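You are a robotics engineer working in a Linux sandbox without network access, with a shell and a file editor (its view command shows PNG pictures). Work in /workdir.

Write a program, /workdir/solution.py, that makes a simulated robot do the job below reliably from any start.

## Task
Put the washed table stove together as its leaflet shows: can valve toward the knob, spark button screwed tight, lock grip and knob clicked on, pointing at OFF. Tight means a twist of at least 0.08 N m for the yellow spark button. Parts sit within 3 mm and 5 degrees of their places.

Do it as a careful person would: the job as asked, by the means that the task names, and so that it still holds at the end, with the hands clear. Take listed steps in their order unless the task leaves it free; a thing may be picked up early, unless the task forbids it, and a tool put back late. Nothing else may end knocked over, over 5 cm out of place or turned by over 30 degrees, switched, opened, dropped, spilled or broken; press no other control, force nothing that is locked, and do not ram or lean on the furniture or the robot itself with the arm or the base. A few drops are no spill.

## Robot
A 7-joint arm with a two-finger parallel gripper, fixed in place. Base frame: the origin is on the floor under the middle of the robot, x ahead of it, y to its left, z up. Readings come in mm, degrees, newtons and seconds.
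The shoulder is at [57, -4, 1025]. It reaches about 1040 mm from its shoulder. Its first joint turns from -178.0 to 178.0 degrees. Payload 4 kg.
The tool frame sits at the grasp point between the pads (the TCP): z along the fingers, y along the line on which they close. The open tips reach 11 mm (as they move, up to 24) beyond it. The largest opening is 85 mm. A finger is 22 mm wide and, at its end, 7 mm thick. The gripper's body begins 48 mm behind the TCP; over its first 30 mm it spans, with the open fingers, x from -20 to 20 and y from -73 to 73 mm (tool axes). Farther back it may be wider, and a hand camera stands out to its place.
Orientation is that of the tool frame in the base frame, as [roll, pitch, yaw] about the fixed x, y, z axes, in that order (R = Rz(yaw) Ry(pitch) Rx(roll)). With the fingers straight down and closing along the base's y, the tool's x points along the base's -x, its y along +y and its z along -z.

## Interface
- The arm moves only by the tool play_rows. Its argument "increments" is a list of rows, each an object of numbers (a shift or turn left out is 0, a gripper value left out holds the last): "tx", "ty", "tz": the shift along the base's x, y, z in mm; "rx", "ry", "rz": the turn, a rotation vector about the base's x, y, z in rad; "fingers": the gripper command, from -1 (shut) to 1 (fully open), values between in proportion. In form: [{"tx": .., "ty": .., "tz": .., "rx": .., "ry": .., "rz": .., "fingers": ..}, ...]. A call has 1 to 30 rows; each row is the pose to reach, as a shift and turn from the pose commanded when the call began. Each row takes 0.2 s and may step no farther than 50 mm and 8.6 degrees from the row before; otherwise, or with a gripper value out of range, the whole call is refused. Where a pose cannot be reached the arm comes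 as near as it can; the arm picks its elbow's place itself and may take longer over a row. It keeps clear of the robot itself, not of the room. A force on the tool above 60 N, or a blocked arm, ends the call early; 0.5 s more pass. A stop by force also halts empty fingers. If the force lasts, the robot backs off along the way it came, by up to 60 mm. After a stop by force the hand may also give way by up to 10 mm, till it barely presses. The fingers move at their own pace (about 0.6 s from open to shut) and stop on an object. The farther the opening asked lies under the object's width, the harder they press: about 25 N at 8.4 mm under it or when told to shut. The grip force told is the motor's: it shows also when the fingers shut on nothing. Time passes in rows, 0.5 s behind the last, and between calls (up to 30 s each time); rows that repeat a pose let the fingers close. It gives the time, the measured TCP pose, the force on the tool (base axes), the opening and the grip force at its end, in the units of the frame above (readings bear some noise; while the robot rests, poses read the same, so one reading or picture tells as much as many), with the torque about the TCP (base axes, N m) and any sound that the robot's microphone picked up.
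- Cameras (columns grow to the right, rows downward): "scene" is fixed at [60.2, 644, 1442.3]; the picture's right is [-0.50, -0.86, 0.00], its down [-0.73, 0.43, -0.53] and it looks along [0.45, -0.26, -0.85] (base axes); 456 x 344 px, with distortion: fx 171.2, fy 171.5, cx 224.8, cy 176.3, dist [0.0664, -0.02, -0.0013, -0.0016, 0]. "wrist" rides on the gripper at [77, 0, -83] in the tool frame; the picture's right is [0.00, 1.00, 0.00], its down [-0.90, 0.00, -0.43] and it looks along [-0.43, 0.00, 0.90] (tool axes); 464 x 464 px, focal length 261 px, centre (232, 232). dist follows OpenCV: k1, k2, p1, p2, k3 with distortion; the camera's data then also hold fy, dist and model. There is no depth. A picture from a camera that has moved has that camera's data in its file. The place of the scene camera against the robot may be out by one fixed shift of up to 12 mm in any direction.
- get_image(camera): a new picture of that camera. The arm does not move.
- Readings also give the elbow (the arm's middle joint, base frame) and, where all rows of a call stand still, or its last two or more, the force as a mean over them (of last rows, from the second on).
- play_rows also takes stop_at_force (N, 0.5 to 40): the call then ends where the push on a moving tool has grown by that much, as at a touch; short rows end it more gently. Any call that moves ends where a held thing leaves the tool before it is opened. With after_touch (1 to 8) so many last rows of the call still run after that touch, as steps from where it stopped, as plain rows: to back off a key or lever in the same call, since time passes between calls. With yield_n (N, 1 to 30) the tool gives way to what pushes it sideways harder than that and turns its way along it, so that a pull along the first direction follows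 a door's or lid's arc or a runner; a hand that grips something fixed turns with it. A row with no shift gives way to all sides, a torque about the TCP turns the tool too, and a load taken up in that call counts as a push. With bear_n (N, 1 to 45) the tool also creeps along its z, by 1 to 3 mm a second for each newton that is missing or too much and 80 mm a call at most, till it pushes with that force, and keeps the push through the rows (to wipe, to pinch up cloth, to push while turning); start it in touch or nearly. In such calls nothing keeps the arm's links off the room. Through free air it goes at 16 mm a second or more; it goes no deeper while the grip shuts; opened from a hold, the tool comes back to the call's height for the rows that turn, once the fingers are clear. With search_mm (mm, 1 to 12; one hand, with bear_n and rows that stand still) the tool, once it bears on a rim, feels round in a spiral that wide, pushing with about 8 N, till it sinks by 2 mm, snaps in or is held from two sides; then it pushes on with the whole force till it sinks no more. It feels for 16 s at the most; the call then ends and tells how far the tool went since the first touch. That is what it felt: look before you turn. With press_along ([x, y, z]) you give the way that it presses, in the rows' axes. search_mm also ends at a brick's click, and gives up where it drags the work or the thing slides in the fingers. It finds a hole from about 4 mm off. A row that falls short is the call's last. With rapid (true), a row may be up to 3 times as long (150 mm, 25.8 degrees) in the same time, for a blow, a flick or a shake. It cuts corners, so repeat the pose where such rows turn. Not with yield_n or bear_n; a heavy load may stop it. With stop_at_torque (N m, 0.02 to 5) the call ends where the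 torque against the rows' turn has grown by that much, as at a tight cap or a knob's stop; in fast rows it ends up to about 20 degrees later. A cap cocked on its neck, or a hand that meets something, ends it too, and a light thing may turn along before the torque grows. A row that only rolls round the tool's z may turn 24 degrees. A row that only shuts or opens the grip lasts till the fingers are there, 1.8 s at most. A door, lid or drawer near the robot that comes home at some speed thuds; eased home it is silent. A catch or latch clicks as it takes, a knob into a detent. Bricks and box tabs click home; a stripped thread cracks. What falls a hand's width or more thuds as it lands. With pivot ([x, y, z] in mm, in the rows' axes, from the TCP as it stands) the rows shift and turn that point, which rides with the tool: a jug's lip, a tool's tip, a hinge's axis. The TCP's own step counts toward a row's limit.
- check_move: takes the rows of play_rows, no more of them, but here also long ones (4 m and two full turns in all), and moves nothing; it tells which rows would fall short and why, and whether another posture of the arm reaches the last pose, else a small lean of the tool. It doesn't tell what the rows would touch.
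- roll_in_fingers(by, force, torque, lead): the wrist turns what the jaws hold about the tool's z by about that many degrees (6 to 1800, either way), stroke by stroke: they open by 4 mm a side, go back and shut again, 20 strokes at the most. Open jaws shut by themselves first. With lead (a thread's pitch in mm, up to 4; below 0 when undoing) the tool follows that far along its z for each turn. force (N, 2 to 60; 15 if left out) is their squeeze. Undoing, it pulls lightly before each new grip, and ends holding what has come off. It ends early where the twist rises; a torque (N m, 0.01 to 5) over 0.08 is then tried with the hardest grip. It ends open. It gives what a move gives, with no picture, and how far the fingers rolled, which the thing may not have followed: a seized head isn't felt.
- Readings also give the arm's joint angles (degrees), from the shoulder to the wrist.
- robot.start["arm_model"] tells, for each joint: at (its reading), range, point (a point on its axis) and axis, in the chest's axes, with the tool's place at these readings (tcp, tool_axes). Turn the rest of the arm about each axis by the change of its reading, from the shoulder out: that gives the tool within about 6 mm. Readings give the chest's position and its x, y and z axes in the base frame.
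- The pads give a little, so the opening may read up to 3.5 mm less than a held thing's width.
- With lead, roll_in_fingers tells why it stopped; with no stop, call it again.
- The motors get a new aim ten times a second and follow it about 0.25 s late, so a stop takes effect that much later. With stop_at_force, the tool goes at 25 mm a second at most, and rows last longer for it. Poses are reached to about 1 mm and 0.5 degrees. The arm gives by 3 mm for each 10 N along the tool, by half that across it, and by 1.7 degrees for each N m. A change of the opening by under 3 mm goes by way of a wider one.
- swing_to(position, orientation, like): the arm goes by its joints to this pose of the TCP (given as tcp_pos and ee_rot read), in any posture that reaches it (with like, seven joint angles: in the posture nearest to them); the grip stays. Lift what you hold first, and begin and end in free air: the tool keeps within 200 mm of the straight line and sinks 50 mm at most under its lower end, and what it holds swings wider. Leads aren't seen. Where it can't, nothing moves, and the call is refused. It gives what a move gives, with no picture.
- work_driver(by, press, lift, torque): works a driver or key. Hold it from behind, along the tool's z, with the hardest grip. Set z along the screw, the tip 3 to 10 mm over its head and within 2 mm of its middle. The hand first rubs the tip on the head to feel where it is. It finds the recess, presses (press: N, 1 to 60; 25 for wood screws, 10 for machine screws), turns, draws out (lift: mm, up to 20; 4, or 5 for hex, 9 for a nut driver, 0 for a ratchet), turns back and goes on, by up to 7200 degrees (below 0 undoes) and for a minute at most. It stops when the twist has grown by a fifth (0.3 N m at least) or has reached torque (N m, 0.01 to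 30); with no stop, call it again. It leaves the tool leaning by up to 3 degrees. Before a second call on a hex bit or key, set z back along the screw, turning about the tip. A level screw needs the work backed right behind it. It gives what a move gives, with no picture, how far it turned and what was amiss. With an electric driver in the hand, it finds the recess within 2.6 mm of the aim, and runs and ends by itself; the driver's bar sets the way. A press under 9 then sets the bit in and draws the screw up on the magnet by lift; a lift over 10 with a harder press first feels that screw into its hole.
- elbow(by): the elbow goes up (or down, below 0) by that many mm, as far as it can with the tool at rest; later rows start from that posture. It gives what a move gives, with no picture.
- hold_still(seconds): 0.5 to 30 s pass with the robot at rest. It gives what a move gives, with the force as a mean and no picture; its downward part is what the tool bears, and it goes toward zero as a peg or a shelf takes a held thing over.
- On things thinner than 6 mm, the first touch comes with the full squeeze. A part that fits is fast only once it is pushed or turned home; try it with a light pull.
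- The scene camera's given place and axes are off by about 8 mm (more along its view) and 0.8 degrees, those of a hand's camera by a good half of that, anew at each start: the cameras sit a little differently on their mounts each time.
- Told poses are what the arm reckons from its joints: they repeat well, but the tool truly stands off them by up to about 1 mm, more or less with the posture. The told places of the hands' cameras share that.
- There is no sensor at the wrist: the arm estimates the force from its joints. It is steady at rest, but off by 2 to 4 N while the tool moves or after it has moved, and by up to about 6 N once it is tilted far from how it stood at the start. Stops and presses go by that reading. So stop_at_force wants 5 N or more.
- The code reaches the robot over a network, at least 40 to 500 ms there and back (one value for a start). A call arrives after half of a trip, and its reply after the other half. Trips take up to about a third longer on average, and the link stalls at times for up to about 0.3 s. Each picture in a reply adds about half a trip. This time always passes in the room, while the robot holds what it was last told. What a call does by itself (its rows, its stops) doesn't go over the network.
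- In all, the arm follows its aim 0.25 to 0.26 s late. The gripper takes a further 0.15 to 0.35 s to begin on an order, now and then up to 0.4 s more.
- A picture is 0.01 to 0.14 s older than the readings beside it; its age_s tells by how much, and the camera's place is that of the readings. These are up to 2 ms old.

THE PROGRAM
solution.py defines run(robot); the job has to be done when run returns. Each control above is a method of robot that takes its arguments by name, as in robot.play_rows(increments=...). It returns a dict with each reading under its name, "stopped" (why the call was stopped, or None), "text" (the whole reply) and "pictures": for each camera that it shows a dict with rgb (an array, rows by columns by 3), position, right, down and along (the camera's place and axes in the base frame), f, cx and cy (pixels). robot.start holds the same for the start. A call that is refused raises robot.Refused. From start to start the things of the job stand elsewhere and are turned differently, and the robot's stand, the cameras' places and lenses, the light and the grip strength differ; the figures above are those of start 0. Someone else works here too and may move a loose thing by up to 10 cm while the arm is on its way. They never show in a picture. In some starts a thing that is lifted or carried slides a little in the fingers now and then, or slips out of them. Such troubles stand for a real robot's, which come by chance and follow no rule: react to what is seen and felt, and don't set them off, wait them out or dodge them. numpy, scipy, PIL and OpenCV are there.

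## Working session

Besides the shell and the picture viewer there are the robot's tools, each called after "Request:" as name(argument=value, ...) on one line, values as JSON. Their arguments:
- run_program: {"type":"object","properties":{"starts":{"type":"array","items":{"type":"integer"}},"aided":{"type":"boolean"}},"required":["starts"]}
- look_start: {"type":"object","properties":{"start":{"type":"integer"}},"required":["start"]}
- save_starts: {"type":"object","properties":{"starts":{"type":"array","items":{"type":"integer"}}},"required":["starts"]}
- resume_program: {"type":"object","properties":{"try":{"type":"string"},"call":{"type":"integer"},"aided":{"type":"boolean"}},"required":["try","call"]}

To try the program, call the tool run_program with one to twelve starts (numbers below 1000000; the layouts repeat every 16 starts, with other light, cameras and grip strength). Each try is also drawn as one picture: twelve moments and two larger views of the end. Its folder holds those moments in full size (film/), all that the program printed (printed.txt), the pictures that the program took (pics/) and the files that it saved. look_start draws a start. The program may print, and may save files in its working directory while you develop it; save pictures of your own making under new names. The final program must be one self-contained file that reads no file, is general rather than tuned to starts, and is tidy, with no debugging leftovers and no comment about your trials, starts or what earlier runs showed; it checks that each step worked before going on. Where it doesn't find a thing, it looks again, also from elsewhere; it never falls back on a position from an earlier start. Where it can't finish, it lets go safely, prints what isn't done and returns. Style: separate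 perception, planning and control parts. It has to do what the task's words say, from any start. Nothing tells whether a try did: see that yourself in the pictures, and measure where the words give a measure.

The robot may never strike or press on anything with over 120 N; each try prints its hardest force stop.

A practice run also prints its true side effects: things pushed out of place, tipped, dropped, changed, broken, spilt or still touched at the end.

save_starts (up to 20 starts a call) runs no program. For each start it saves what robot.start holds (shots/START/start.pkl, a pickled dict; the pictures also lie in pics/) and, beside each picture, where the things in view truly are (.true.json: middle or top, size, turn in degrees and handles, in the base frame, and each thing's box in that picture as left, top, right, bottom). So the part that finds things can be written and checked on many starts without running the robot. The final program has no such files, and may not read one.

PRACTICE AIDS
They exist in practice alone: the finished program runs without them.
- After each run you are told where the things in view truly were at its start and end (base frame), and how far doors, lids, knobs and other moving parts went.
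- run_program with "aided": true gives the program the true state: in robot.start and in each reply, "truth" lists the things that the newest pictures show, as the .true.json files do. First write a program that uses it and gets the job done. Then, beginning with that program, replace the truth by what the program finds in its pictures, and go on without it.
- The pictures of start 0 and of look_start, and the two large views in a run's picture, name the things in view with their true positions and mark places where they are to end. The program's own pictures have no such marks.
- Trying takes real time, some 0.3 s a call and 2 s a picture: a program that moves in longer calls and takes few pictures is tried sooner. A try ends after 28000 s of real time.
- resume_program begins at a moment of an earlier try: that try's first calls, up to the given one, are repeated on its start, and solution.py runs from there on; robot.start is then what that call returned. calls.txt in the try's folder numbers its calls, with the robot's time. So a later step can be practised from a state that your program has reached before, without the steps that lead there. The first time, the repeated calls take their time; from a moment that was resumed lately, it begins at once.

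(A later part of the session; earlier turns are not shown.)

View /workdir/tmp/s0.png

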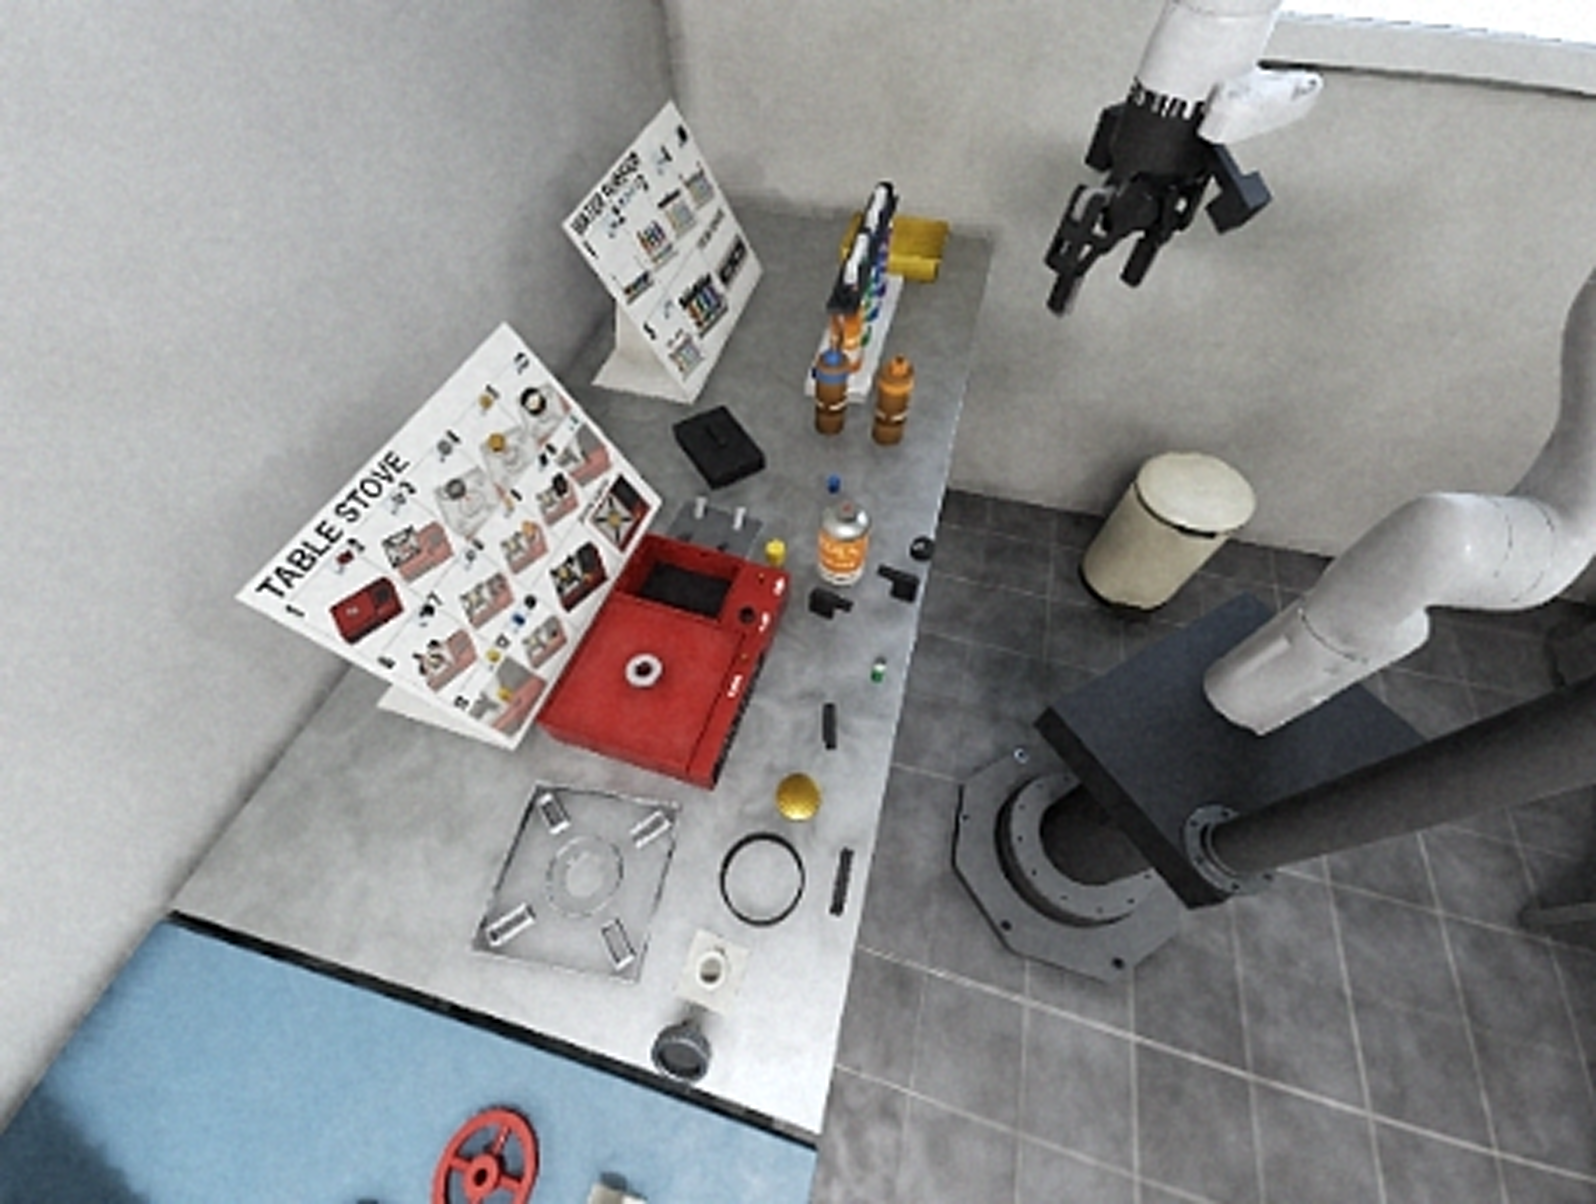

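View /workdir/tmp/sc0.png

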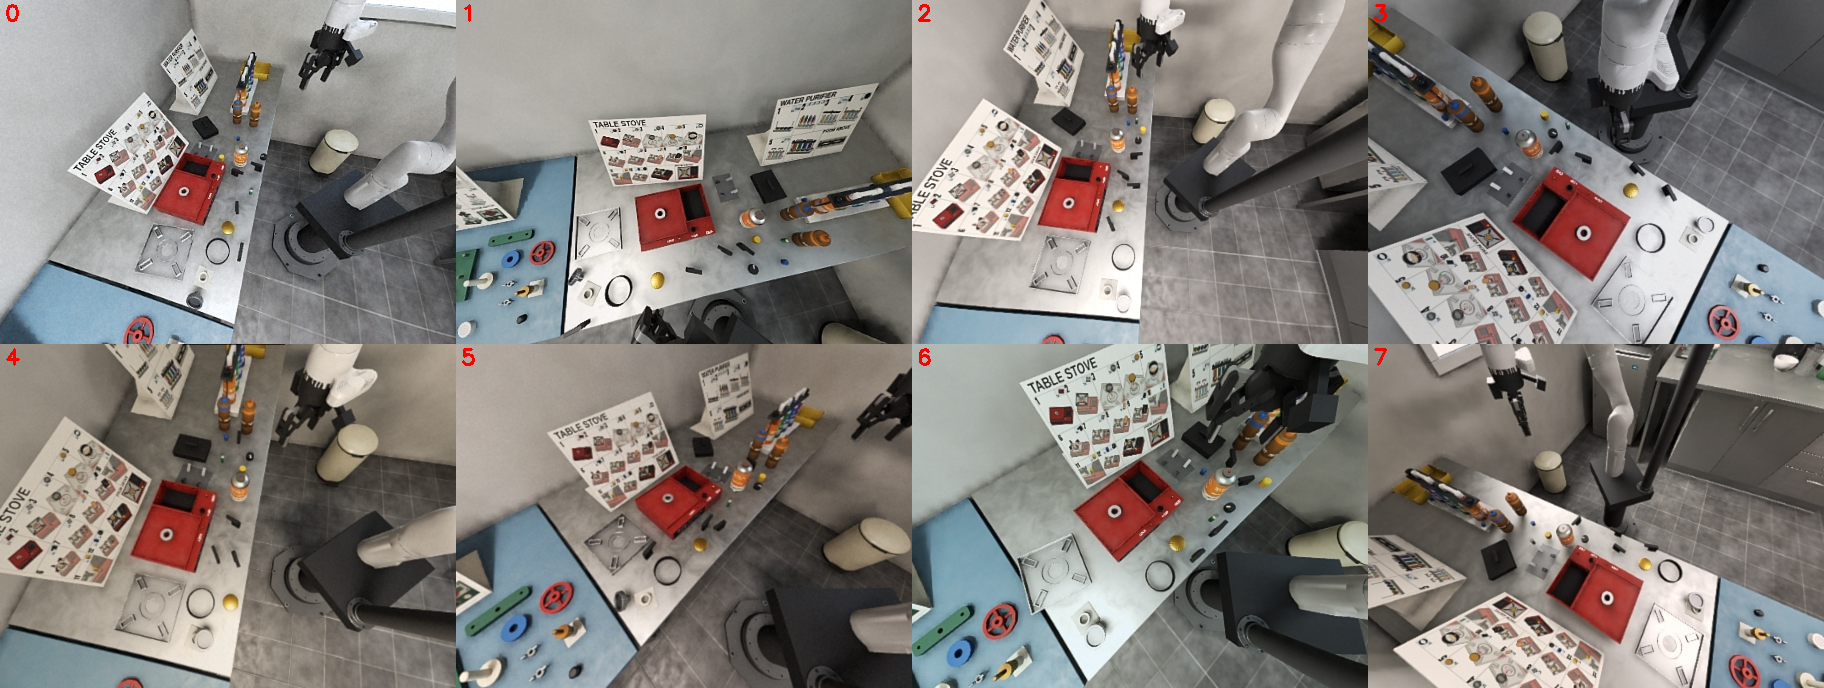

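View /workdir/tmp/sc1.png

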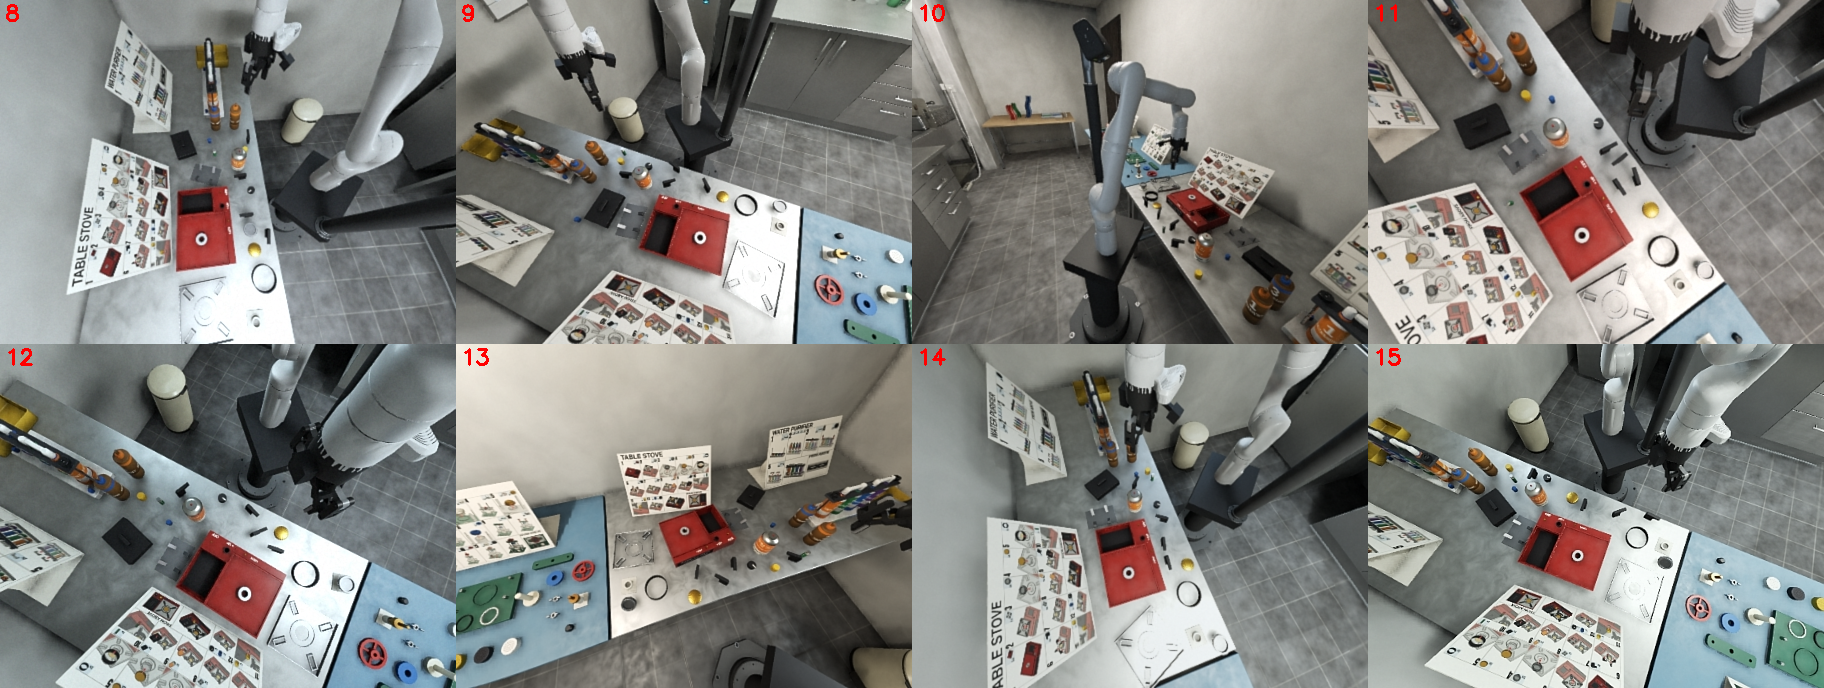

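```bash
cd /workdir; cat > tmp/tab.py <<'E'
import json,numpy as np
from collections import defaultdict
D=defaultdict(list)
for i in range(16):
    t=json.load(open(f'shots/{i}/pics/000_scene.true.json'))['things']
    c=[x for x in t if x['name']=='red stove case'][0]
    a=np.radians(c['yaw']);R=np.array([[np.cos(a),np.sin(a)],[-np.sin(a),np.cos(a)]])
    print(i,c['centre'],c['yaw'],len(t), 'robot in stove frame',(R@(np.array([57,0])-c['centre'][:2])).round())
    for x in t:
        if x is c: continue
        p=R@(np.array(x['centre'][:2])-c['centre'][:2])
        D[x['name']].append((i,int(p[0]),int(p[1]),x['centre'][2],int((x['yaw']-c['yaw']+180)%360-180),x['tilt'],x['size'],int(np.hypot(x['centre'][0]-57,x['centre'][1])),{k:v for k,v in x.items() if k not in('name','centre','size','yaw','tilt','foot_top_z','box')}))
for k,v in D.items():
    print(k)
    for r in v: print('   ',*r)
E
python3 tmp/tab.py
```

```text
0 [446.0, 595.0, 777.0] -48.0 16 robot in stove frame [ 182. -687.]
1 [320.0, 587.0, 777.0] -44.0 16 robot in stove frame [ 219. -605.]
2 [341.0, 558.0, 777.0] -48.0 16 robot in stove frame [ 225. -584.]
3 [450.0, 584.0, 777.0] -44.0 16 robot in stove frame [ 123. -693.]
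4 [504.0, 512.0, 777.0] -48.0 16 robot in stove frame [  81. -675.]
5 [500.0, 500.0, 777.0] -45.0 16 robot in stove frame [  40. -667.]
6 [281.0, 534.0, 777.0] -44.0 16 robot in stove frame [ 210. -540.]
7 [365.0, 571.0, 777.0] -48.0 16 robot in stove frame [ 218. -611.]
8 [323.0, 489.0, 777.0] -43.0 16 robot in stove frame [ 139. -539.]
9 [333.0, 548.0, 777.0] -40.0 16 robot in stove frame [ 141. -597.]
10 [409.0, 402.0, 777.0] -45.0 16 robot in stove frame [  35. -533.]
11 [427.0, 560.0, 777.0] -48.0 16 robot in stove frame [ 169. -650.]
12 [402.0, 563.0, 777.0] -47.0 16 robot in stove frame [ 176. -636.]
13 [407.0, 624.0, 777.0] -39.0 16 robot in stove frame [ 121. -705.]
14 [287.0, 587.0, 777.0] -47.0 16 robot in stove frame [ 272. -569.]
15 [451.0, 512.0, 777.0] -40.0 16 robot in stove frame [  27. -645.]
steel drip pan
    0 -268 -8 749.0 9 0 [172.0, 172.0, 18.0] 814 {}
    1 -312 9 749.0 0 0 [172.0, 172.0, 18.0] 812 {}
    2 -261 0 749.0 -1 0 [172.0, 172.0, 18.0] 759 {}
    3 -273 90 749.0 174 0 [172.0, 172.0, 18.0] 878 {}
    4 -271 -2 749.0 2 0 [172.0, 172.0, 18.0] 759 {}
    5 -282 33 749.0 3 0 [172.0, 172.0, 18.0] 771 {}
    6 -300 10 749.0 75 0 [172.0, 172.0, 18.0] 750 {}
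    7 -293 22 749.0 -3 0 [172.0, 172.0, 18.0] 814 {}
    8 -278 19 749.0 3 0 [172.0, 172.0, 18.0] 697 {}
    9 -265 67 749.0 -11 0 [172.0, 172.0, 18.0] 779 {}
    10 -333 0 749.0 84 0 [172.0, 172.0, 18.0] 648 {}
    11 -282 43 749.0 -94 0 [172.0, 172.0, 18.0] 826 {}
    12 -282 28 749.0 0 0 [172.0, 172.0, 18.0] 807 {}
    13 -287 53 749.0 -14 0 [172.0, 172.0, 18.0] 861 {}
    14 -295 3 749.0 -65 0 [172.0, 172.0, 18.0] 806 {}
    15 -287 47 749.0 86 0 [172.0, 172.0, 18.0] 760 {}
grey burner head
    0 -365 -172 757.0 104 50 [54.0, 54.0, 34.0] 751 {}
    1 -380 -132 757.0 43 50 [54.0, 54.0, 34.0] 762 {}
    2 -349 -249 757.0 146 0 [54.0, 54.0, 34.0] 664 {}
    3 -352 -218 757.0 94 0 [54.0, 54.0, 34.0] 672 {}
    4 -314 -192 762.0 171 0 [54.0, 54.0, 34.0] 623 {}
    5 -376 -143 757.0 95 50 [54.0, 54.0, 34.0] 669 {}
    6 -306 -206 757.0 -148 0 [54.0, 54.0, 34.0] 614 {}
    7 -330 -144 762.0 -68 0 [54.0, 54.0, 34.0] 720 {}
    8 -37 -178 757.0 -1 0 [54.0, 54.0, 34.0] 401 {}
    9 -336 -205 757.0 159 0 [54.0, 54.0, 34.0] 617 {}
    10 -351 -166 762.0 25 0 [54.0, 54.0, 34.0] 533 {}
    11 -333 -234 757.0 -112 0 [54.0, 54.0, 34.0] 651 {}
    12 -331 -180 762.0 17 0 [54.0, 54.0, 34.0] 682 {}
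    13 -351 -157 757.0 169 50 [54.0, 54.0, 34.0] 723 {}
    14 -349 -230 757.0 0 0 [54.0, 54.0, 34.0] 708 {}
    15 -368 -87 757.0 13 50 [54.0, 54.0, 34.0] 684 {}
brass burner cap
    0 -119 -201 748.0 -99 0 [52.0, 52.0, 16.0] 571 {}
    1 -105 -210 748.0 87 0 [52.0, 52.0, 16.0] 510 {}
    2 -27 -169 748.0 17 0 [52.0, 52.0, 16.0] 485 {}
    3 -104 -187 748.0 29 0 [52.0, 52.0, 16.0] 554 {}
    4 -200 -243 748.0 -66 0 [52.0, 52.0, 16.0] 515 {}
    5 -86 -187 748.0 101 0 [52.0, 52.0, 16.0] 496 {}
    6 37 -187 748.0 -127 0 [52.0, 52.0, 16.0] 392 {}
    7 -132 -183 748.0 103 0 [52.0, 52.0, 16.0] 553 {}
    8 -111 -183 748.0 -2 0 [52.0, 52.0, 16.0] 435 {}
    9 -110 -186 748.0 -63 0 [52.0, 52.0, 16.0] 481 {}
    10 -129 -177 748.0 -1 0 [52.0, 52.0, 16.0] 391 {}
    11 -107 -200 748.0 29 0 [52.0, 52.0, 16.0] 527 {}
    12 -76 -229 748.0 -43 0 [52.0, 52.0, 16.0] 478 {}
    13 -118 -238 748.0 -67 0 [52.0, 52.0, 16.0] 524 {}
    14 -81 -227 748.0 -9 0 [52.0, 52.0, 16.0] 492 {}
    15 69 -216 748.0 53 0 [52.0, 52.0, 16.0] 430 {}
black wind ring
    0 -212 -192 753.0 3 0 [88.0, 88.0, 26.0] 632 {}
    1 -242 -206 753.0 -4 0 [88.0, 88.0, 26.0] 609 {}
    2 -214 -225 753.0 -128 0 [88.0, 88.0, 26.0] 566 {}
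    3 -232 -89 753.0 -21 0 [88.0, 88.0, 26.0] 700 {}
    4 -225 -152 753.0 3 0 [88.0, 88.0, 26.0] 606 {}
    5 -231 -172 753.0 0 0 [88.0, 88.0, 26.0] 564 {}
    6 -75 -219 753.0 -97 0 [88.0, 88.0, 26.0] 429 {}
    7 -226 -206 753.0 -2 0 [88.0, 88.0, 26.0] 601 {}
    8 -205 -200 753.0 83 0 [88.0, 88.0, 26.0] 483 {}
    9 -209 -176 753.0 -3 0 [88.0, 88.0, 26.0] 547 {}
    10 -228 -163 753.0 -2 0 [88.0, 88.0, 26.0] 454 {}
    11 -229 -163 753.0 -103 0 [88.0, 88.0, 26.0] 628 {}
    12 -210 -144 753.0 90 0 [88.0, 88.0, 26.0] 625 {}
    13 -243 -148 753.0 -5 0 [88.0, 88.0, 26.0] 665 {}
    14 -183 -188 753.0 104 0 [88.0, 88.0, 26.0] 592 {}
    15 -243 -140 753.0 121 0 [88.0, 88.0, 26.0] 573 {}
pot support
    0 -191 -272 764.0 -175 0 [58.0, 12.0, 48.0] 558 {}
    0 133 -165 764.0 81 0 [58.0, 12.0, 48.0] 523 {}
    0 -36 -214 764.0 18 0 [58.0, 12.0, 48.0] 521 {}
    0 196 -241 764.0 -94 0 [58.0, 12.0, 48.0] 445 {}
    1 -369 -273 764.0 11 0 [58.0, 12.0, 48.0] 675 {}
    1 245 -181 764.0 128 0 [58.0, 12.0, 48.0] 423 {}
    1 162 -169 764.0 -39 0 [58.0, 12.0, 48.0] 438 {}
    1 30 -208 764.0 160 0 [58.0, 12.0, 48.0] 438 {}
    2 64 -223 764.0 -78 0 [58.0, 12.0, 48.0] 394 {}
    2 -105 -156 764.0 -147 0 [58.0, 12.0, 48.0] 540 {}
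    2 108 -169 764.0 -112 0 [58.0, 12.0, 48.0] 431 {}
    2 215 -215 764.0 101 0 [58.0, 12.0, 48.0] 369 {}
    3 -86 -253 764.0 -17 0 [58.0, 12.0, 48.0] 487 {}
    3 -212 -243 764.0 -34 0 [58.0, 12.0, 48.0] 561 {}
    3 89 -190 764.0 -166 0 [58.0, 12.0, 48.0] 503 {}
    3 185 -165 764.0 -90 0 [58.0, 12.0, 48.0] 531 {}
    4 -68 -157 764.0 -144 0 [58.0, 12.0, 48.0] 538 {}
    4 63 -186 764.0 -107 0 [58.0, 12.0, 48.0] 488 {}
    4 -67 -227 764.0 33 0 [58.0, 12.0, 48.0] 471 {}
    4 427 -118 764.0 14 0 [58.0, 12.0, 48.0] 655 {}
    5 -8 -151 764.0 -175 0 [58.0, 12.0, 48.0] 517 {}
    5 -229 -83 764.0 -171 0 [58.0, 12.0, 48.0] 642 {}
    5 8 -195 764.0 -9 0 [58.0, 12.0, 48.0] 472 {}
    5 402 -84 764.0 -105 0 [58.0, 12.0, 48.0] 685 {}
    6 46 -252 764.0 -4 0 [58.0, 12.0, 48.0] 330 {}
    6 165 -243 764.0 -179 0 [58.0, 12.0, 48.0] 299 {}
    6 415 -102 764.0 -131 0 [58.0, 12.0, 48.0] 483 {}
    6 372 -192 764.0 -32 0 [58.0, 12.0, 48.0] 383 {}
    7 -125 -255 764.0 -161 0 [58.0, 12.0, 48.0] 494 {}
    7 -13 -181 764.0 -11 0 [58.0, 12.0, 48.0] 487 {}
    7 217 -205 764.0 -98 0 [58.0, 12.0, 48.0] 405 {}
    7 33 -249 764.0 -175 0 [58.0, 12.0, 48.0] 405 {}
    8 -69 -241 764.0 -13 0 [58.0, 12.0, 48.0] 363 {}
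    8 19 -170 764.0 -88 0 [58.0, 12.0, 48.0] 387 {}
    8 194 -171 764.0 -84 0 [58.0, 12.0, 48.0] 371 {}
    8 407 -243 764.0 178 0 [58.0, 12.0, 48.0] 399 {}
    9 128 -178 764.0 31 0 [58.0, 12.0, 48.0] 419 {}
    9 -29 -211 764.0 130 0 [58.0, 12.0, 48.0] 421 {}
    9 131 -262 764.0 160 0 [58.0, 12.0, 48.0] 335 {}
    9 325 -162 764.0 8 0 [58.0, 12.0, 48.0] 472 {}
    10 -174 -236 764.0 1 0 [58.0, 12.0, 48.0] 363 {}
    10 61 -183 764.0 -79 0 [58.0, 12.0, 48.0] 350 {}
    10 166 -235 764.0 -128 0 [58.0, 12.0, 48.0] 325 {}
    10 -50 -207 764.0 -45 0 [58.0, 12.0, 48.0] 337 {}
    11 124 -191 764.0 85 0 [58.0, 12.0, 48.0] 460 {}
    11 3 -154 764.0 0 0 [58.0, 12.0, 48.0] 522 {}
    11 3 -214 764.0 165 0 [58.0, 12.0, 48.0] 465 {}
    11 74 -200 764.0 -84 0 [58.0, 12.0, 48.0] 459 {}
    12 -2 -187 764.0 52 0 [58.0, 12.0, 48.0] 483 {}
    12 53 -242 764.0 -18 0 [58.0, 12.0, 48.0] 412 {}
    12 313 -184 764.0 71 0 [58.0, 12.0, 48.0] 472 {}
    12 -79 -163 764.0 -169 0 [58.0, 12.0, 48.0] 537 {}
    13 -73 -162 764.0 56 0 [58.0, 12.0, 48.0] 576 {}
    13 82 -192 764.0 60 0 [58.0, 12.0, 48.0] 513 {}
    13 3 -223 764.0 -50 0 [58.0, 12.0, 48.0] 495 {}
    13 328 -257 764.0 -46 0 [58.0, 12.0, 48.0] 493 {}
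    14 135 -184 764.0 -120 0 [58.0, 12.0, 48.0] 407 {}
    14 -54 -148 764.0 -4 0 [58.0, 12.0, 48.0] 532 {}
    14 21 -155 764.0 -13 0 [58.0, 12.0, 48.0] 483 {}
    14 343 -121 764.0 137 0 [58.0, 12.0, 48.0] 452 {}
    15 -277 -237 764.0 -10 0 [58.0, 12.0, 48.0] 508 {}
    15 -144 -213 764.0 40 0 [58.0, 12.0, 48.0] 464 {}
    15 5 -192 764.0 -87 0 [58.0, 12.0, 48.0] 453 {}
    15 272 -253 764.0 -89 0 [58.0, 12.0, 48.0] 462 {}
grey can cradle
    0 218 44 754.0 -1 0 [90.0, 132.0, 28.0] 732 {}
    1 263 81 754.0 -179 0 [90.0, 132.0, 28.0] 688 {}
    2 220 27 754.0 -5 0 [90.0, 132.0, 28.0] 612 {}
    3 249 17 754.0 0 0 [90.0, 132.0, 28.0] 721 {}
    4 217 15 754.0 -4 0 [90.0, 132.0, 28.0] 703 {}
    5 262 7 754.0 10 0 [90.0, 132.0, 28.0] 710 {}
    6 262 30 754.0 0 0 [90.0, 132.0, 28.0] 572 {}
    7 249 10 754.0 6 0 [90.0, 132.0, 28.0] 622 {}
    8 233 -13 754.0 -20 0 [90.0, 132.0, 28.0] 533 {}
    9 226 14 754.0 4 0 [90.0, 132.0, 28.0] 618 {}
    10 239 90 754.0 -6 0 [90.0, 132.0, 28.0] 656 {}
    11 263 46 754.0 4 0 [90.0, 132.0, 28.0] 702 {}
    12 207 41 754.0 2 0 [90.0, 132.0, 28.0] 678 {}
    13 230 11 754.0 -8 0 [90.0, 132.0, 28.0] 725 {}
    14 223 77 754.0 1 0 [90.0, 132.0, 28.0] 647 {}
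    15 216 0 754.0 -5 0 [90.0, 132.0, 28.0] 672 {}
orange gas can
    0 217 -156 805.0 -101 0 [65.0, 65.0, 130.0] 531 {}
    1 304 -80 805.0 0 0 [65.0, 65.0, 130.0] 531 {}
    2 264 -118 805.0 -55 0 [65.0, 65.0, 130.0] 467 {}
    3 256 -121 805.0 123 0 [65.0, 65.0, 130.0] 587 {}
    4 189 -177 805.0 79 0 [65.0, 65.0, 130.0] 509 {}
    5 255 -115 805.0 87 0 [65.0, 65.0, 130.0] 591 {}
    6 268 -141 805.0 -1 0 [65.0, 65.0, 130.0] 402 {}
    7 210 -114 805.0 -81 0 [65.0, 65.0, 130.0] 496 {}
    8 268 -172 805.0 -98 0 [65.0, 65.0, 130.0] 389 {}
    9 239 -154 805.0 -20 0 [65.0, 65.0, 130.0] 453 {}
    10 248 -163 805.0 -16 0 [65.0, 65.0, 130.0] 426 {}
    11 238 -78 805.0 -17 0 [65.0, 65.0, 130.0] 575 {}
    12 227 -135 805.0 -164 0 [65.0, 65.0, 130.0] 503 {}
    13 247 -170 805.0 -51 0 [65.0, 65.0, 130.0] 549 {}
    14 235 -86 805.0 -9 0 [65.0, 65.0, 130.0] 483 {}
    15 198 -163 805.0 71 0 [65.0, 65.0, 130.0] 511 {}
black can cover
    0 379 99 762.0 140 0 [97.0, 140.0, 45.0] 811 {}
    1 450 41 762.0 4 0 [97.0, 140.0, 45.0] 686 {}
    2 368 156 762.0 -29 0 [97.0, 140.0, 45.0] 754 {}
    3 382 56 762.0 -16 0 [97.0, 140.0, 45.0] 792 {}
    4 341 61 762.0 0 0 [97.0, 140.0, 45.0] 780 {}
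    5 364 186 762.0 -41 0 [97.0, 140.0, 45.0] 913 {}
    6 422 32 762.0 1 0 [97.0, 140.0, 45.0] 610 {}
    7 408 95 762.0 61 0 [97.0, 140.0, 45.0] 731 {}
    8 403 84 762.0 105 0 [97.0, 140.0, 45.0] 677 {}
    9 348 -2 762.0 -5 0 [97.0, 140.0, 45.0] 629 {}
    10 386 43 762.0 93 0 [97.0, 140.0, 45.0] 675 {}
    11 392 105 762.0 173 0 [97.0, 140.0, 45.0] 787 {}
    12 381 70 762.0 78 0 [97.0, 140.0, 45.0] 736 {}
    13 388 98 762.0 118 0 [97.0, 140.0, 45.0] 847 {}
    14 383 36 762.0 -152 0 [97.0, 140.0, 45.0] 614 {}
    15 353 -64 762.0 -119 0 [97.0, 140.0, 45.0] 665 {}
green battery
    0 61 -250 765.0 83 0 [14.0, 14.0, 50.0] 453 {}
    1 412 -185 765.0 -74 0 [14.0, 14.0, 50.0] 462 {}
    2 421 -187 765.0 146 0 [14.0, 14.0, 50.0] 443 {}
    3 207 -263 765.0 64 0 [14.0, 14.0, 50.0] 437 {}
    4 318 -76 765.0 99 0 [14.0, 14.0, 50.0] 643 {}
    5 131 -152 765.0 -31 0 [14.0, 14.0, 50.0] 522 {}
    6 184 -209 765.0 -102 0 [14.0, 14.0, 50.0] 330 {}
    7 334 -30 765.0 -132 0 [14.0, 14.0, 50.0] 591 {}
    8 334 -65 765.0 -82 0 [14.0, 14.0, 50.0] 512 {}
    9 393 -275 765.0 76 0 [14.0, 14.0, 50.0] 408 {}
    10 64 -246 765.0 8 0 [14.0, 14.0, 50.0] 287 {}
    11 141 156 765.0 102 0 [14.0, 14.0, 50.0] 806 {}
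    12 361 -106 765.0 169 0 [14.0, 14.0, 50.0] 560 {}
    13 388 -268 765.0 170 0 [14.0, 14.0, 50.0] 512 {}
    14 354 -211 765.0 -136 0 [14.0, 14.0, 50.0] 366 {}
    15 343 -208 765.0 177 0 [14.0, 14.0, 50.0] 539 {}
gas knob
    0 280 -262 749.0 -139 0 [34.0, 34.0, 19.0] 435 {}
    1 252 -254 749.0 166 0 [34.0, 34.0, 19.0] 352 {}
    2 311 -211 749.0 100 0 [34.0, 34.0, 19.0] 382 {}
    3 238 -212 749.0 -86 0 [34.0, 34.0, 19.0] 494 {}
    4 366 -181 749.0 -67 0 [34.0, 34.0, 19.0] 569 {}
    5 309 -184 749.0 -6 0 [34.0, 34.0, 19.0] 552 {}
    6 264 -224 749.0 -133 0 [34.0, 34.0, 19.0] 319 {}
    7 143 -157 749.0 95 0 [34.0, 34.0, 19.0] 459 {}
    8 129 -213 749.0 -144 0 [34.0, 34.0, 19.0] 325 {}
    9 252 -240 749.0 -38 0 [34.0, 34.0, 19.0] 373 {}
    10 164 -152 749.0 104 0 [34.0, 34.0, 19.0] 402 {}
    11 212 -211 749.0 150 0 [34.0, 34.0, 19.0] 440 {}
    12 175 -235 749.0 -101 0 [34.0, 34.0, 19.0] 400 {}
    13 158 -220 749.0 11 0 [34.0, 34.0, 19.0] 485 {}
    14 213 -190 749.0 -44 0 [34.0, 34.0, 19.0] 382 {}
    15 213 -269 749.0 -84 0 [34.0, 34.0, 19.0] 419 {}
blue lock grip
    0 360 -102 752.0 27 0 [20.0, 20.0, 25.0] 611 {}
    1 377 -255 752.0 -143 0 [20.0, 20.0, 25.0] 383 {}
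    2 409 -147 752.0 -104 0 [20.0, 20.0, 25.0] 475 {}
    3 381 -124 752.0 -46 0 [20.0, 20.0, 25.0] 624 {}
    4 433 -62 752.0 -72 0 [20.0, 20.0, 25.0] 706 {}
    5 327 -116 752.0 21 0 [20.0, 20.0, 25.0] 620 {}
    6 311 -66 752.0 -154 0 [20.0, 20.0, 25.0] 484 {}
    7 397 -105 752.0 -13 0 [20.0, 20.0, 25.0] 536 {}
    8 415 -46 752.0 -162 0 [20.0, 20.0, 25.0] 564 {}
    9 432 70 752.0 -46 0 [20.0, 20.0, 25.0] 728 {}
    10 299 -70 752.0 41 0 [20.0, 20.0, 25.0] 532 {}
    11 358 -124 752.0 -88 0 [20.0, 20.0, 25.0] 558 {}
    12 294 -56 752.0 -83 0 [20.0, 20.0, 25.0] 592 {}
    13 374 -95 752.0 163 0 [20.0, 20.0, 25.0] 660 {}
    14 400 -140 752.0 148 0 [20.0, 20.0, 25.0] 446 {}
    15 323 -168 752.0 69 0 [20.0, 20.0, 25.0] 560 {}
yellow spark button
    0 203 -62 753.0 -11 0 [28.0, 28.0, 27.0] 625 {}
    1 304 -160 753.0 -138 0 [28.0, 28.0, 27.0] 453 {}
    2 374 -228 753.0 171 0 [28.0, 28.0, 27.0] 386 {}
    3 304 -252 753.0 -17 0 [28.0, 28.0, 27.0] 476 {}
    4 290 -167 753.0 -178 0 [28.0, 28.0, 27.0] 548 {}
    5 367 -169 753.0 -6 0 [28.0, 28.0, 27.0] 595 {}
    6 434 -248 753.0 121 0 [28.0, 28.0, 27.0] 367 {}
    7 296 -90 753.0 83 0 [28.0, 28.0, 27.0] 526 {}
    8 339 -218 753.0 75 0 [28.0, 28.0, 27.0] 377 {}
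    9 386 -227 753.0 23 0 [28.0, 28.0, 27.0] 443 {}
    10 313 -240 753.0 79 0 [28.0, 28.0, 27.0] 404 {}
    11 411 -60 753.0 173 0 [28.0, 28.0, 27.0] 637 {}
    12 435 -87 753.0 -83 0 [28.0, 28.0, 27.0] 606 {}
    13 237 -266 753.0 33 0 [28.0, 28.0, 27.0] 453 {}
    14 403 -202 753.0 -149 0 [28.0, 28.0, 27.0] 388 {}
    15 394 -257 753.0 -86 0 [28.0, 28.0, 27.0] 534 {}
```

```bash
cd /workdir; cat > explib.py <<'E'
import numpy as np, pickle, time
from scipy.spatial.transform import Rotation as Rot
def rz(d): return Rot.from_euler('z',d,degrees=True).as_matrix()
def ry(d): return Rot.from_euler('y',d,degrees=True).as_matrix()
def rx(d): return Rot.from_euler('x',d,degrees=True).as_matrix()
DOWN=np.diag([-1.,1,-1])
CAM_P=np.array([77.,0,-83]); CAM_R=np.array([[0,1,0],[-0.9021,0,-0.4314],[-0.4314,0,0.9021]]).T
def down(h): return rz(h)@DOWN
class H:
    def __init__(s,robot):
        s.r=robot; s.last=robot.start; s.n=0; s.shots=[]
        s.p=np.array(s.last['tcp_pos'],float); s.R=Rot.from_euler('xyz',s.last['ee_rot'],degrees=True).as_matrix()
    def sync(s):
        s.p=np.array(s.last['tcp_pos'],float); s.R=Rot.from_euler('xyz',s.last['ee_rot'],degrees=True).as_matrix()
    def swing(s,p,R,like=None):
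        kw={} if like is None else dict(like=list(like))
        try:
            s.last=s.r.swing_to(position=[float(x) for x in p],orientation=[float(x) for x in Rot.from_matrix(R).as_euler('xyz',degrees=True)],**kw)
        except s.r.Refused as e:
            print('refused',np.round(p),e); return False
        s.p=np.array(p,float); s.R=R
        print('swing',np.round(p),s.last['tcp_pos'],s.last['joint angles'],s.last['t'],s.last['stopped'])
        return True
    def go(s,p,R=None,f=None,step=40,hold=0,**kw):
        R=s.R if R is None else R
        d=np.array(p,float)-s.p; w=Rot.from_matrix(R@s.R.T).as_rotvec()
        n=max(1,int(np.ceil(max(np.linalg.norm(d)/step,np.degrees(np.linalg.norm(w))/8))))
        rows=[dict(zip(('tx','ty','tz','rx','ry','rz'),map(float,np.r_[d,w]*k/n))) for k in list(range(1,n+1))+[n]*hold]
        if f is not None:
            for r in rows: r['fingers']=f
        s.last=s.r.play_rows(increments=rows,**kw)
        s.p=np.array(p,float); s.R=R
        if s.last['stopped'] or kw: s.sync()
        L=s.last
        print('go',np.round(p,1),L['tcp_pos'],L['ee_rot'],'F',L['wrist_force'],'w',L['width'],L['t'],L['stopped'],list(L['pictures']))
        return L
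    def shot(s,tag='',cam='wrist'):
        L=s.r.get_image(camera=cam)
        pic=dict(L['pictures'][cam]); pic['tag']=tag
        for k in ('tcp_pos','ee_rot','width','truth','joint angles'): pic[k]=L.get(k,s.last.get(k))
        s.shots.append(pic); return L
    def save(s): pickle.dump(s.shots,open('shots.pkl','wb'))
def cam_pose(target,dist,heading,elev):
    "tool pose for the camera looking at target along heading, elev degrees below the horizon; camera upright when elev<90"
    a=rz(heading)@np.array([np.cos(np.radians(elev)),0,-np.sin(np.radians(elev))])
    r=rz(heading)@np.array([0,-1.,0]); d=np.cross(a,r)
    R=np.c_[r,d,a]@CAM_R.T
    return np.array(target)-a*dist-R@CAM_P,R
def truth(L):
    T={}
    for t in L['truth'] if isinstance(L['truth'],list) else L['truth']['things']: T.setdefault(t['name'],[]).append(t)
    return T
E
cat > ex1.py <<'E'
def run(robot):
    h=H(robot)
    print(type(robot.start['truth']), str(robot.start['truth'])[:300])
    T=truth(robot.start); c=T['red stove case'][0]; yaw=c['yaw']; C=np.array(c['centre']); C[2]=740
    W=lambda x,y,z: C+rz(yaw)@np.array([x,y,z])
    for tg,d,el in [((0,200,150),480,40),((0,0,50),450,90),((-250,-100,0),450,90),((280,-80,0),450,90)]:
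        p,R=cam_pose(W(*tg),d,yaw+90,el)
        if h.swing(p,R):
            L=h.shot()
    print(L['text'],L.keys())
    h.go(h.p+[0,0,10]); print(h.last['text'],h.last.keys())
    h.save()
E
cat explib.py ex1.py > solution.py
```

```text
(no output)
```

Request:
run_program(starts=[8], aided=true)

```text
start 8: the program ran to its end; ended at 30 s after 9 calls; force stops 0; side effects: none; picture: runs/002_start8/film.png
truly, at the start (base frame, mm): red stove case middle [323.0, 489.0, 777.0], turned -43.0 degrees; steel drip pan middle [133.0, 693.0, 749.0], turned -40.0 degrees; grey burner head middle [174.0, 384.0, 757.0], turned -44.0 degrees; brass burner cap middle [116.0, 431.0, 748.0], turned -45.0 degrees; black wind ring middle [36.0, 483.0, 753.0], turned 40.0 degrees; pot support middle [107.0, 360.0, 764.0], turned -56.0 degrees; pot support middle [221.0, 351.0, 764.0], turned -131.0 degrees; pot support middle [348.0, 231.0, 764.0], turned -127.0 degrees; pot support middle [455.0, 33.0, 764.0], turned 135.0 degrees; grey can cradle middle [484.0, 320.0, 754.0], turned -63.0 degrees; orange gas can middle [402.0, 180.0, 805.0], turned -141.0 degrees; black can cover middle [676.0, 276.0, 762.0], turned 62.0 degrees; green battery middle [523.0, 213.0, 765.0], turned -125.0 degrees; gas knob middle [272.0, 244.0, 749.0], turned 173.0 degrees; blue lock grip middle [595.0, 172.0, 752.0], turned 155.0 degrees; yellow spark button middle [422.0, 98.0, 753.0], turned 32.0 degrees
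truly, at the end (base frame, mm): red stove case middle [323.0, 489.0, 777.0], turned -43.0 degrees; steel drip pan middle [133.0, 693.0, 749.0], turned -40.0 degrees; grey burner head middle [174.0, 384.0, 757.0], turned -44.0 degrees; brass burner cap middle [116.0, 431.0, 748.0], turned -45.0 degrees; black wind ring middle [36.0, 483.0, 753.0], turned 40.0 degrees; pot support middle [107.0, 360.0, 764.0], turned -56.0 degrees; pot support middle [221.0, 351.0, 764.0], turned -131.0 degrees; pot support middle [348.0, 231.0, 764.0], turned -127.0 degrees; pot support middle [455.0, 33.0, 764.0], turned 135.0 degrees; grey can cradle middle [484.0, 320.0, 754.0], turned -63.0 degrees; orange gas can middle [402.0, 180.0, 805.0], turned -141.0 degrees; black can cover middle [676.0, 276.0, 762.0], turned 62.0 degrees; green battery middle [523.0, 213.0, 765.0], turned -125.0 degrees; gas knob middle [272.0, 244.0, 749.0], turned 173.0 degrees; blue lock grip middle [595.0, 172.0, 752.0], turned 155.0 degrees; yellow spark button middle [422.0, 98.0, 753.0], turned 32.0 degrees
<class 'list'> [{'name': 'red stove case', 'centre': [323.0, 489.0, 777.0], 'size': [290.0, 210.0, 74.0], 'yaw': -43.0, 'tilt': 0, 'foot_top_z': [740.0, 814.0]}, {'name': 'steel drip pan', 'centre': [133.0, 693.0, 749.0], 'size': [172.0, 172.0, 18.0], 'yaw': -40.0, 'tilt': 0, 'foot_top_z': [740.0, 758.0]}, {'name'
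swing [ 250.  411. 1103.] [250.4, 411.3, 1103.7] [53.1, 5.4, -42.7, 143.2, -59.9, -58.7, 31.2] 8.4 None
swing [ 300.  464. 1132.] [299.9, 464.5, 1132.3] [65.3, 11.2, -3.0, 83.6, 10.7, 61.3, -24.1] 16.2 None
swing [  49.  562. 1082.] [48.8, 561.6, 1081.5] [77.8, 28.4, -41.1, 75.1, 43.1, 75.6, -75.0] 20.5 None
swing [ 450.  215. 1082.] [449.8, 214.9, 1081.9] [9.3, 2.9, -12.7, 102.6, -12.4, 51.8, 30.9] 27.5 None
taken dict_keys(['stopped', 'text', 'taken', 'truth', 'pictures'])
go [ 450.3  214.9 1091.9] [450.1, 214.8, 1092.1] [179.8, -25.5, 47.1] F [-0.5, 1.5, -2.1] w 85.2 29.4 None []
t: 29.4
tcp_pos: [450.1, 214.8, 1092.1]
ee_rot: [179.8, -25.5, 47.1]
wrist_force: [-0.5, 1.5, -2.1]
moment: [-0.12, -0.32, -0.15]
width: 85.2
finger_force: 0.1
joint angles: [9.3, 2.5, -12.6, 101.1, -12.2, 53.7, 30.5]
elbow: [77.9, -2.9, 1445.0]
joints allow a turn about the tool's z of: [200.0, -140.0]
chest position: [0.0, -0.0, 1024.9]
chest axes: [[1.0, 0.0, 0.0], [0.0, 1.0, 0.0], [0.0, 0.0, 1.0]] dict_keys(['stopped', 'text', 't', 'tcp_pos', 'ee_rot', 'wrist_force', 'moment', 'width', 'finger_force', 'joint angles', 'elbow', "joints allow a turn about the tool's z of", 'chest position', 'chest axes', 'truth', 'pictures'])
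```

```bash
cd /workdir; ls -R runs/002_start8; cat runs/002_start8/calls.txt; cat > tmp/show.py <<'E'
import sys,pickle,cv2,numpy as np
# show.py run idx,idx,... scale cols [x0,y0,x1,y1]
S=pickle.load(open(sys.argv[1]+'/shots.pkl','rb'))
idx=[int(x) for x in sys.argv[2].split(',')] if sys.argv[2]!='all' else range(len(S))
sc=float(sys.argv[3]); cols=int(sys.argv[4])
ims=[]
for i in idx:
    im=S[i]['rgb'][:,:,::-1]
    if len(sys.argv)>5:
        x0,y0,x1,y1=map(int,sys.argv[5].split(',')); im=im[y0:y1,x0:x1]
    im=cv2.resize(im,None,fx=sc,fy=sc,interpolation=cv2.INTER_CUBIC if sc>=1 else cv2.INTER_AREA)
    if len(sys.argv)>6: im=(255*(im/255.)**float(sys.argv[6])).astype(np.uint8)
    cv2.putText(im,f"{i} {S[i].get('tag','')}",(5,16),0,0.5,(0,255,255),1)
    ims.append(im)
while len(ims)%cols: ims.append(ims[0]*0)
cv2.imwrite('/workdir/tmp/v.png',np.vstack([np.hstack(ims[i:i+cols]) for i in range(0,len(ims),cols)]))
E
python3 tmp/show.py runs/002_start8 all 1.8 2
```

```text
runs/002_start8:
calls.txt
film
film.png
pics
printed.txt
shots.pkl
solution.py

runs/002_start8/film:
00_0s.png
01_0s.png
02_8s.png
03_8s.png
04_8s.png
05_16s.png
06_16s.png
07_28s.png
08_28s.png
09_28s.png
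10_30s.png
11_30s.png

runs/002_start8/pics:
000_scene.json
000_scene.png
000_wrist.json
000_wrist.png
003_wrist.json
003_wrist.png
006_wrist.json
006_wrist.png
008_wrist.json
008_wrist.png
011_wrist.json
011_wrist.png
1 8.4 s swing_to
2 8.8 s get_image
3 16.2 s swing_to
4 16.6 s get_image
5 20.5 s swing_to
6 20.9 s get_image
7 27.5 s swing_to
8 28.0 s get_image
9 29.4 s play_rows
```

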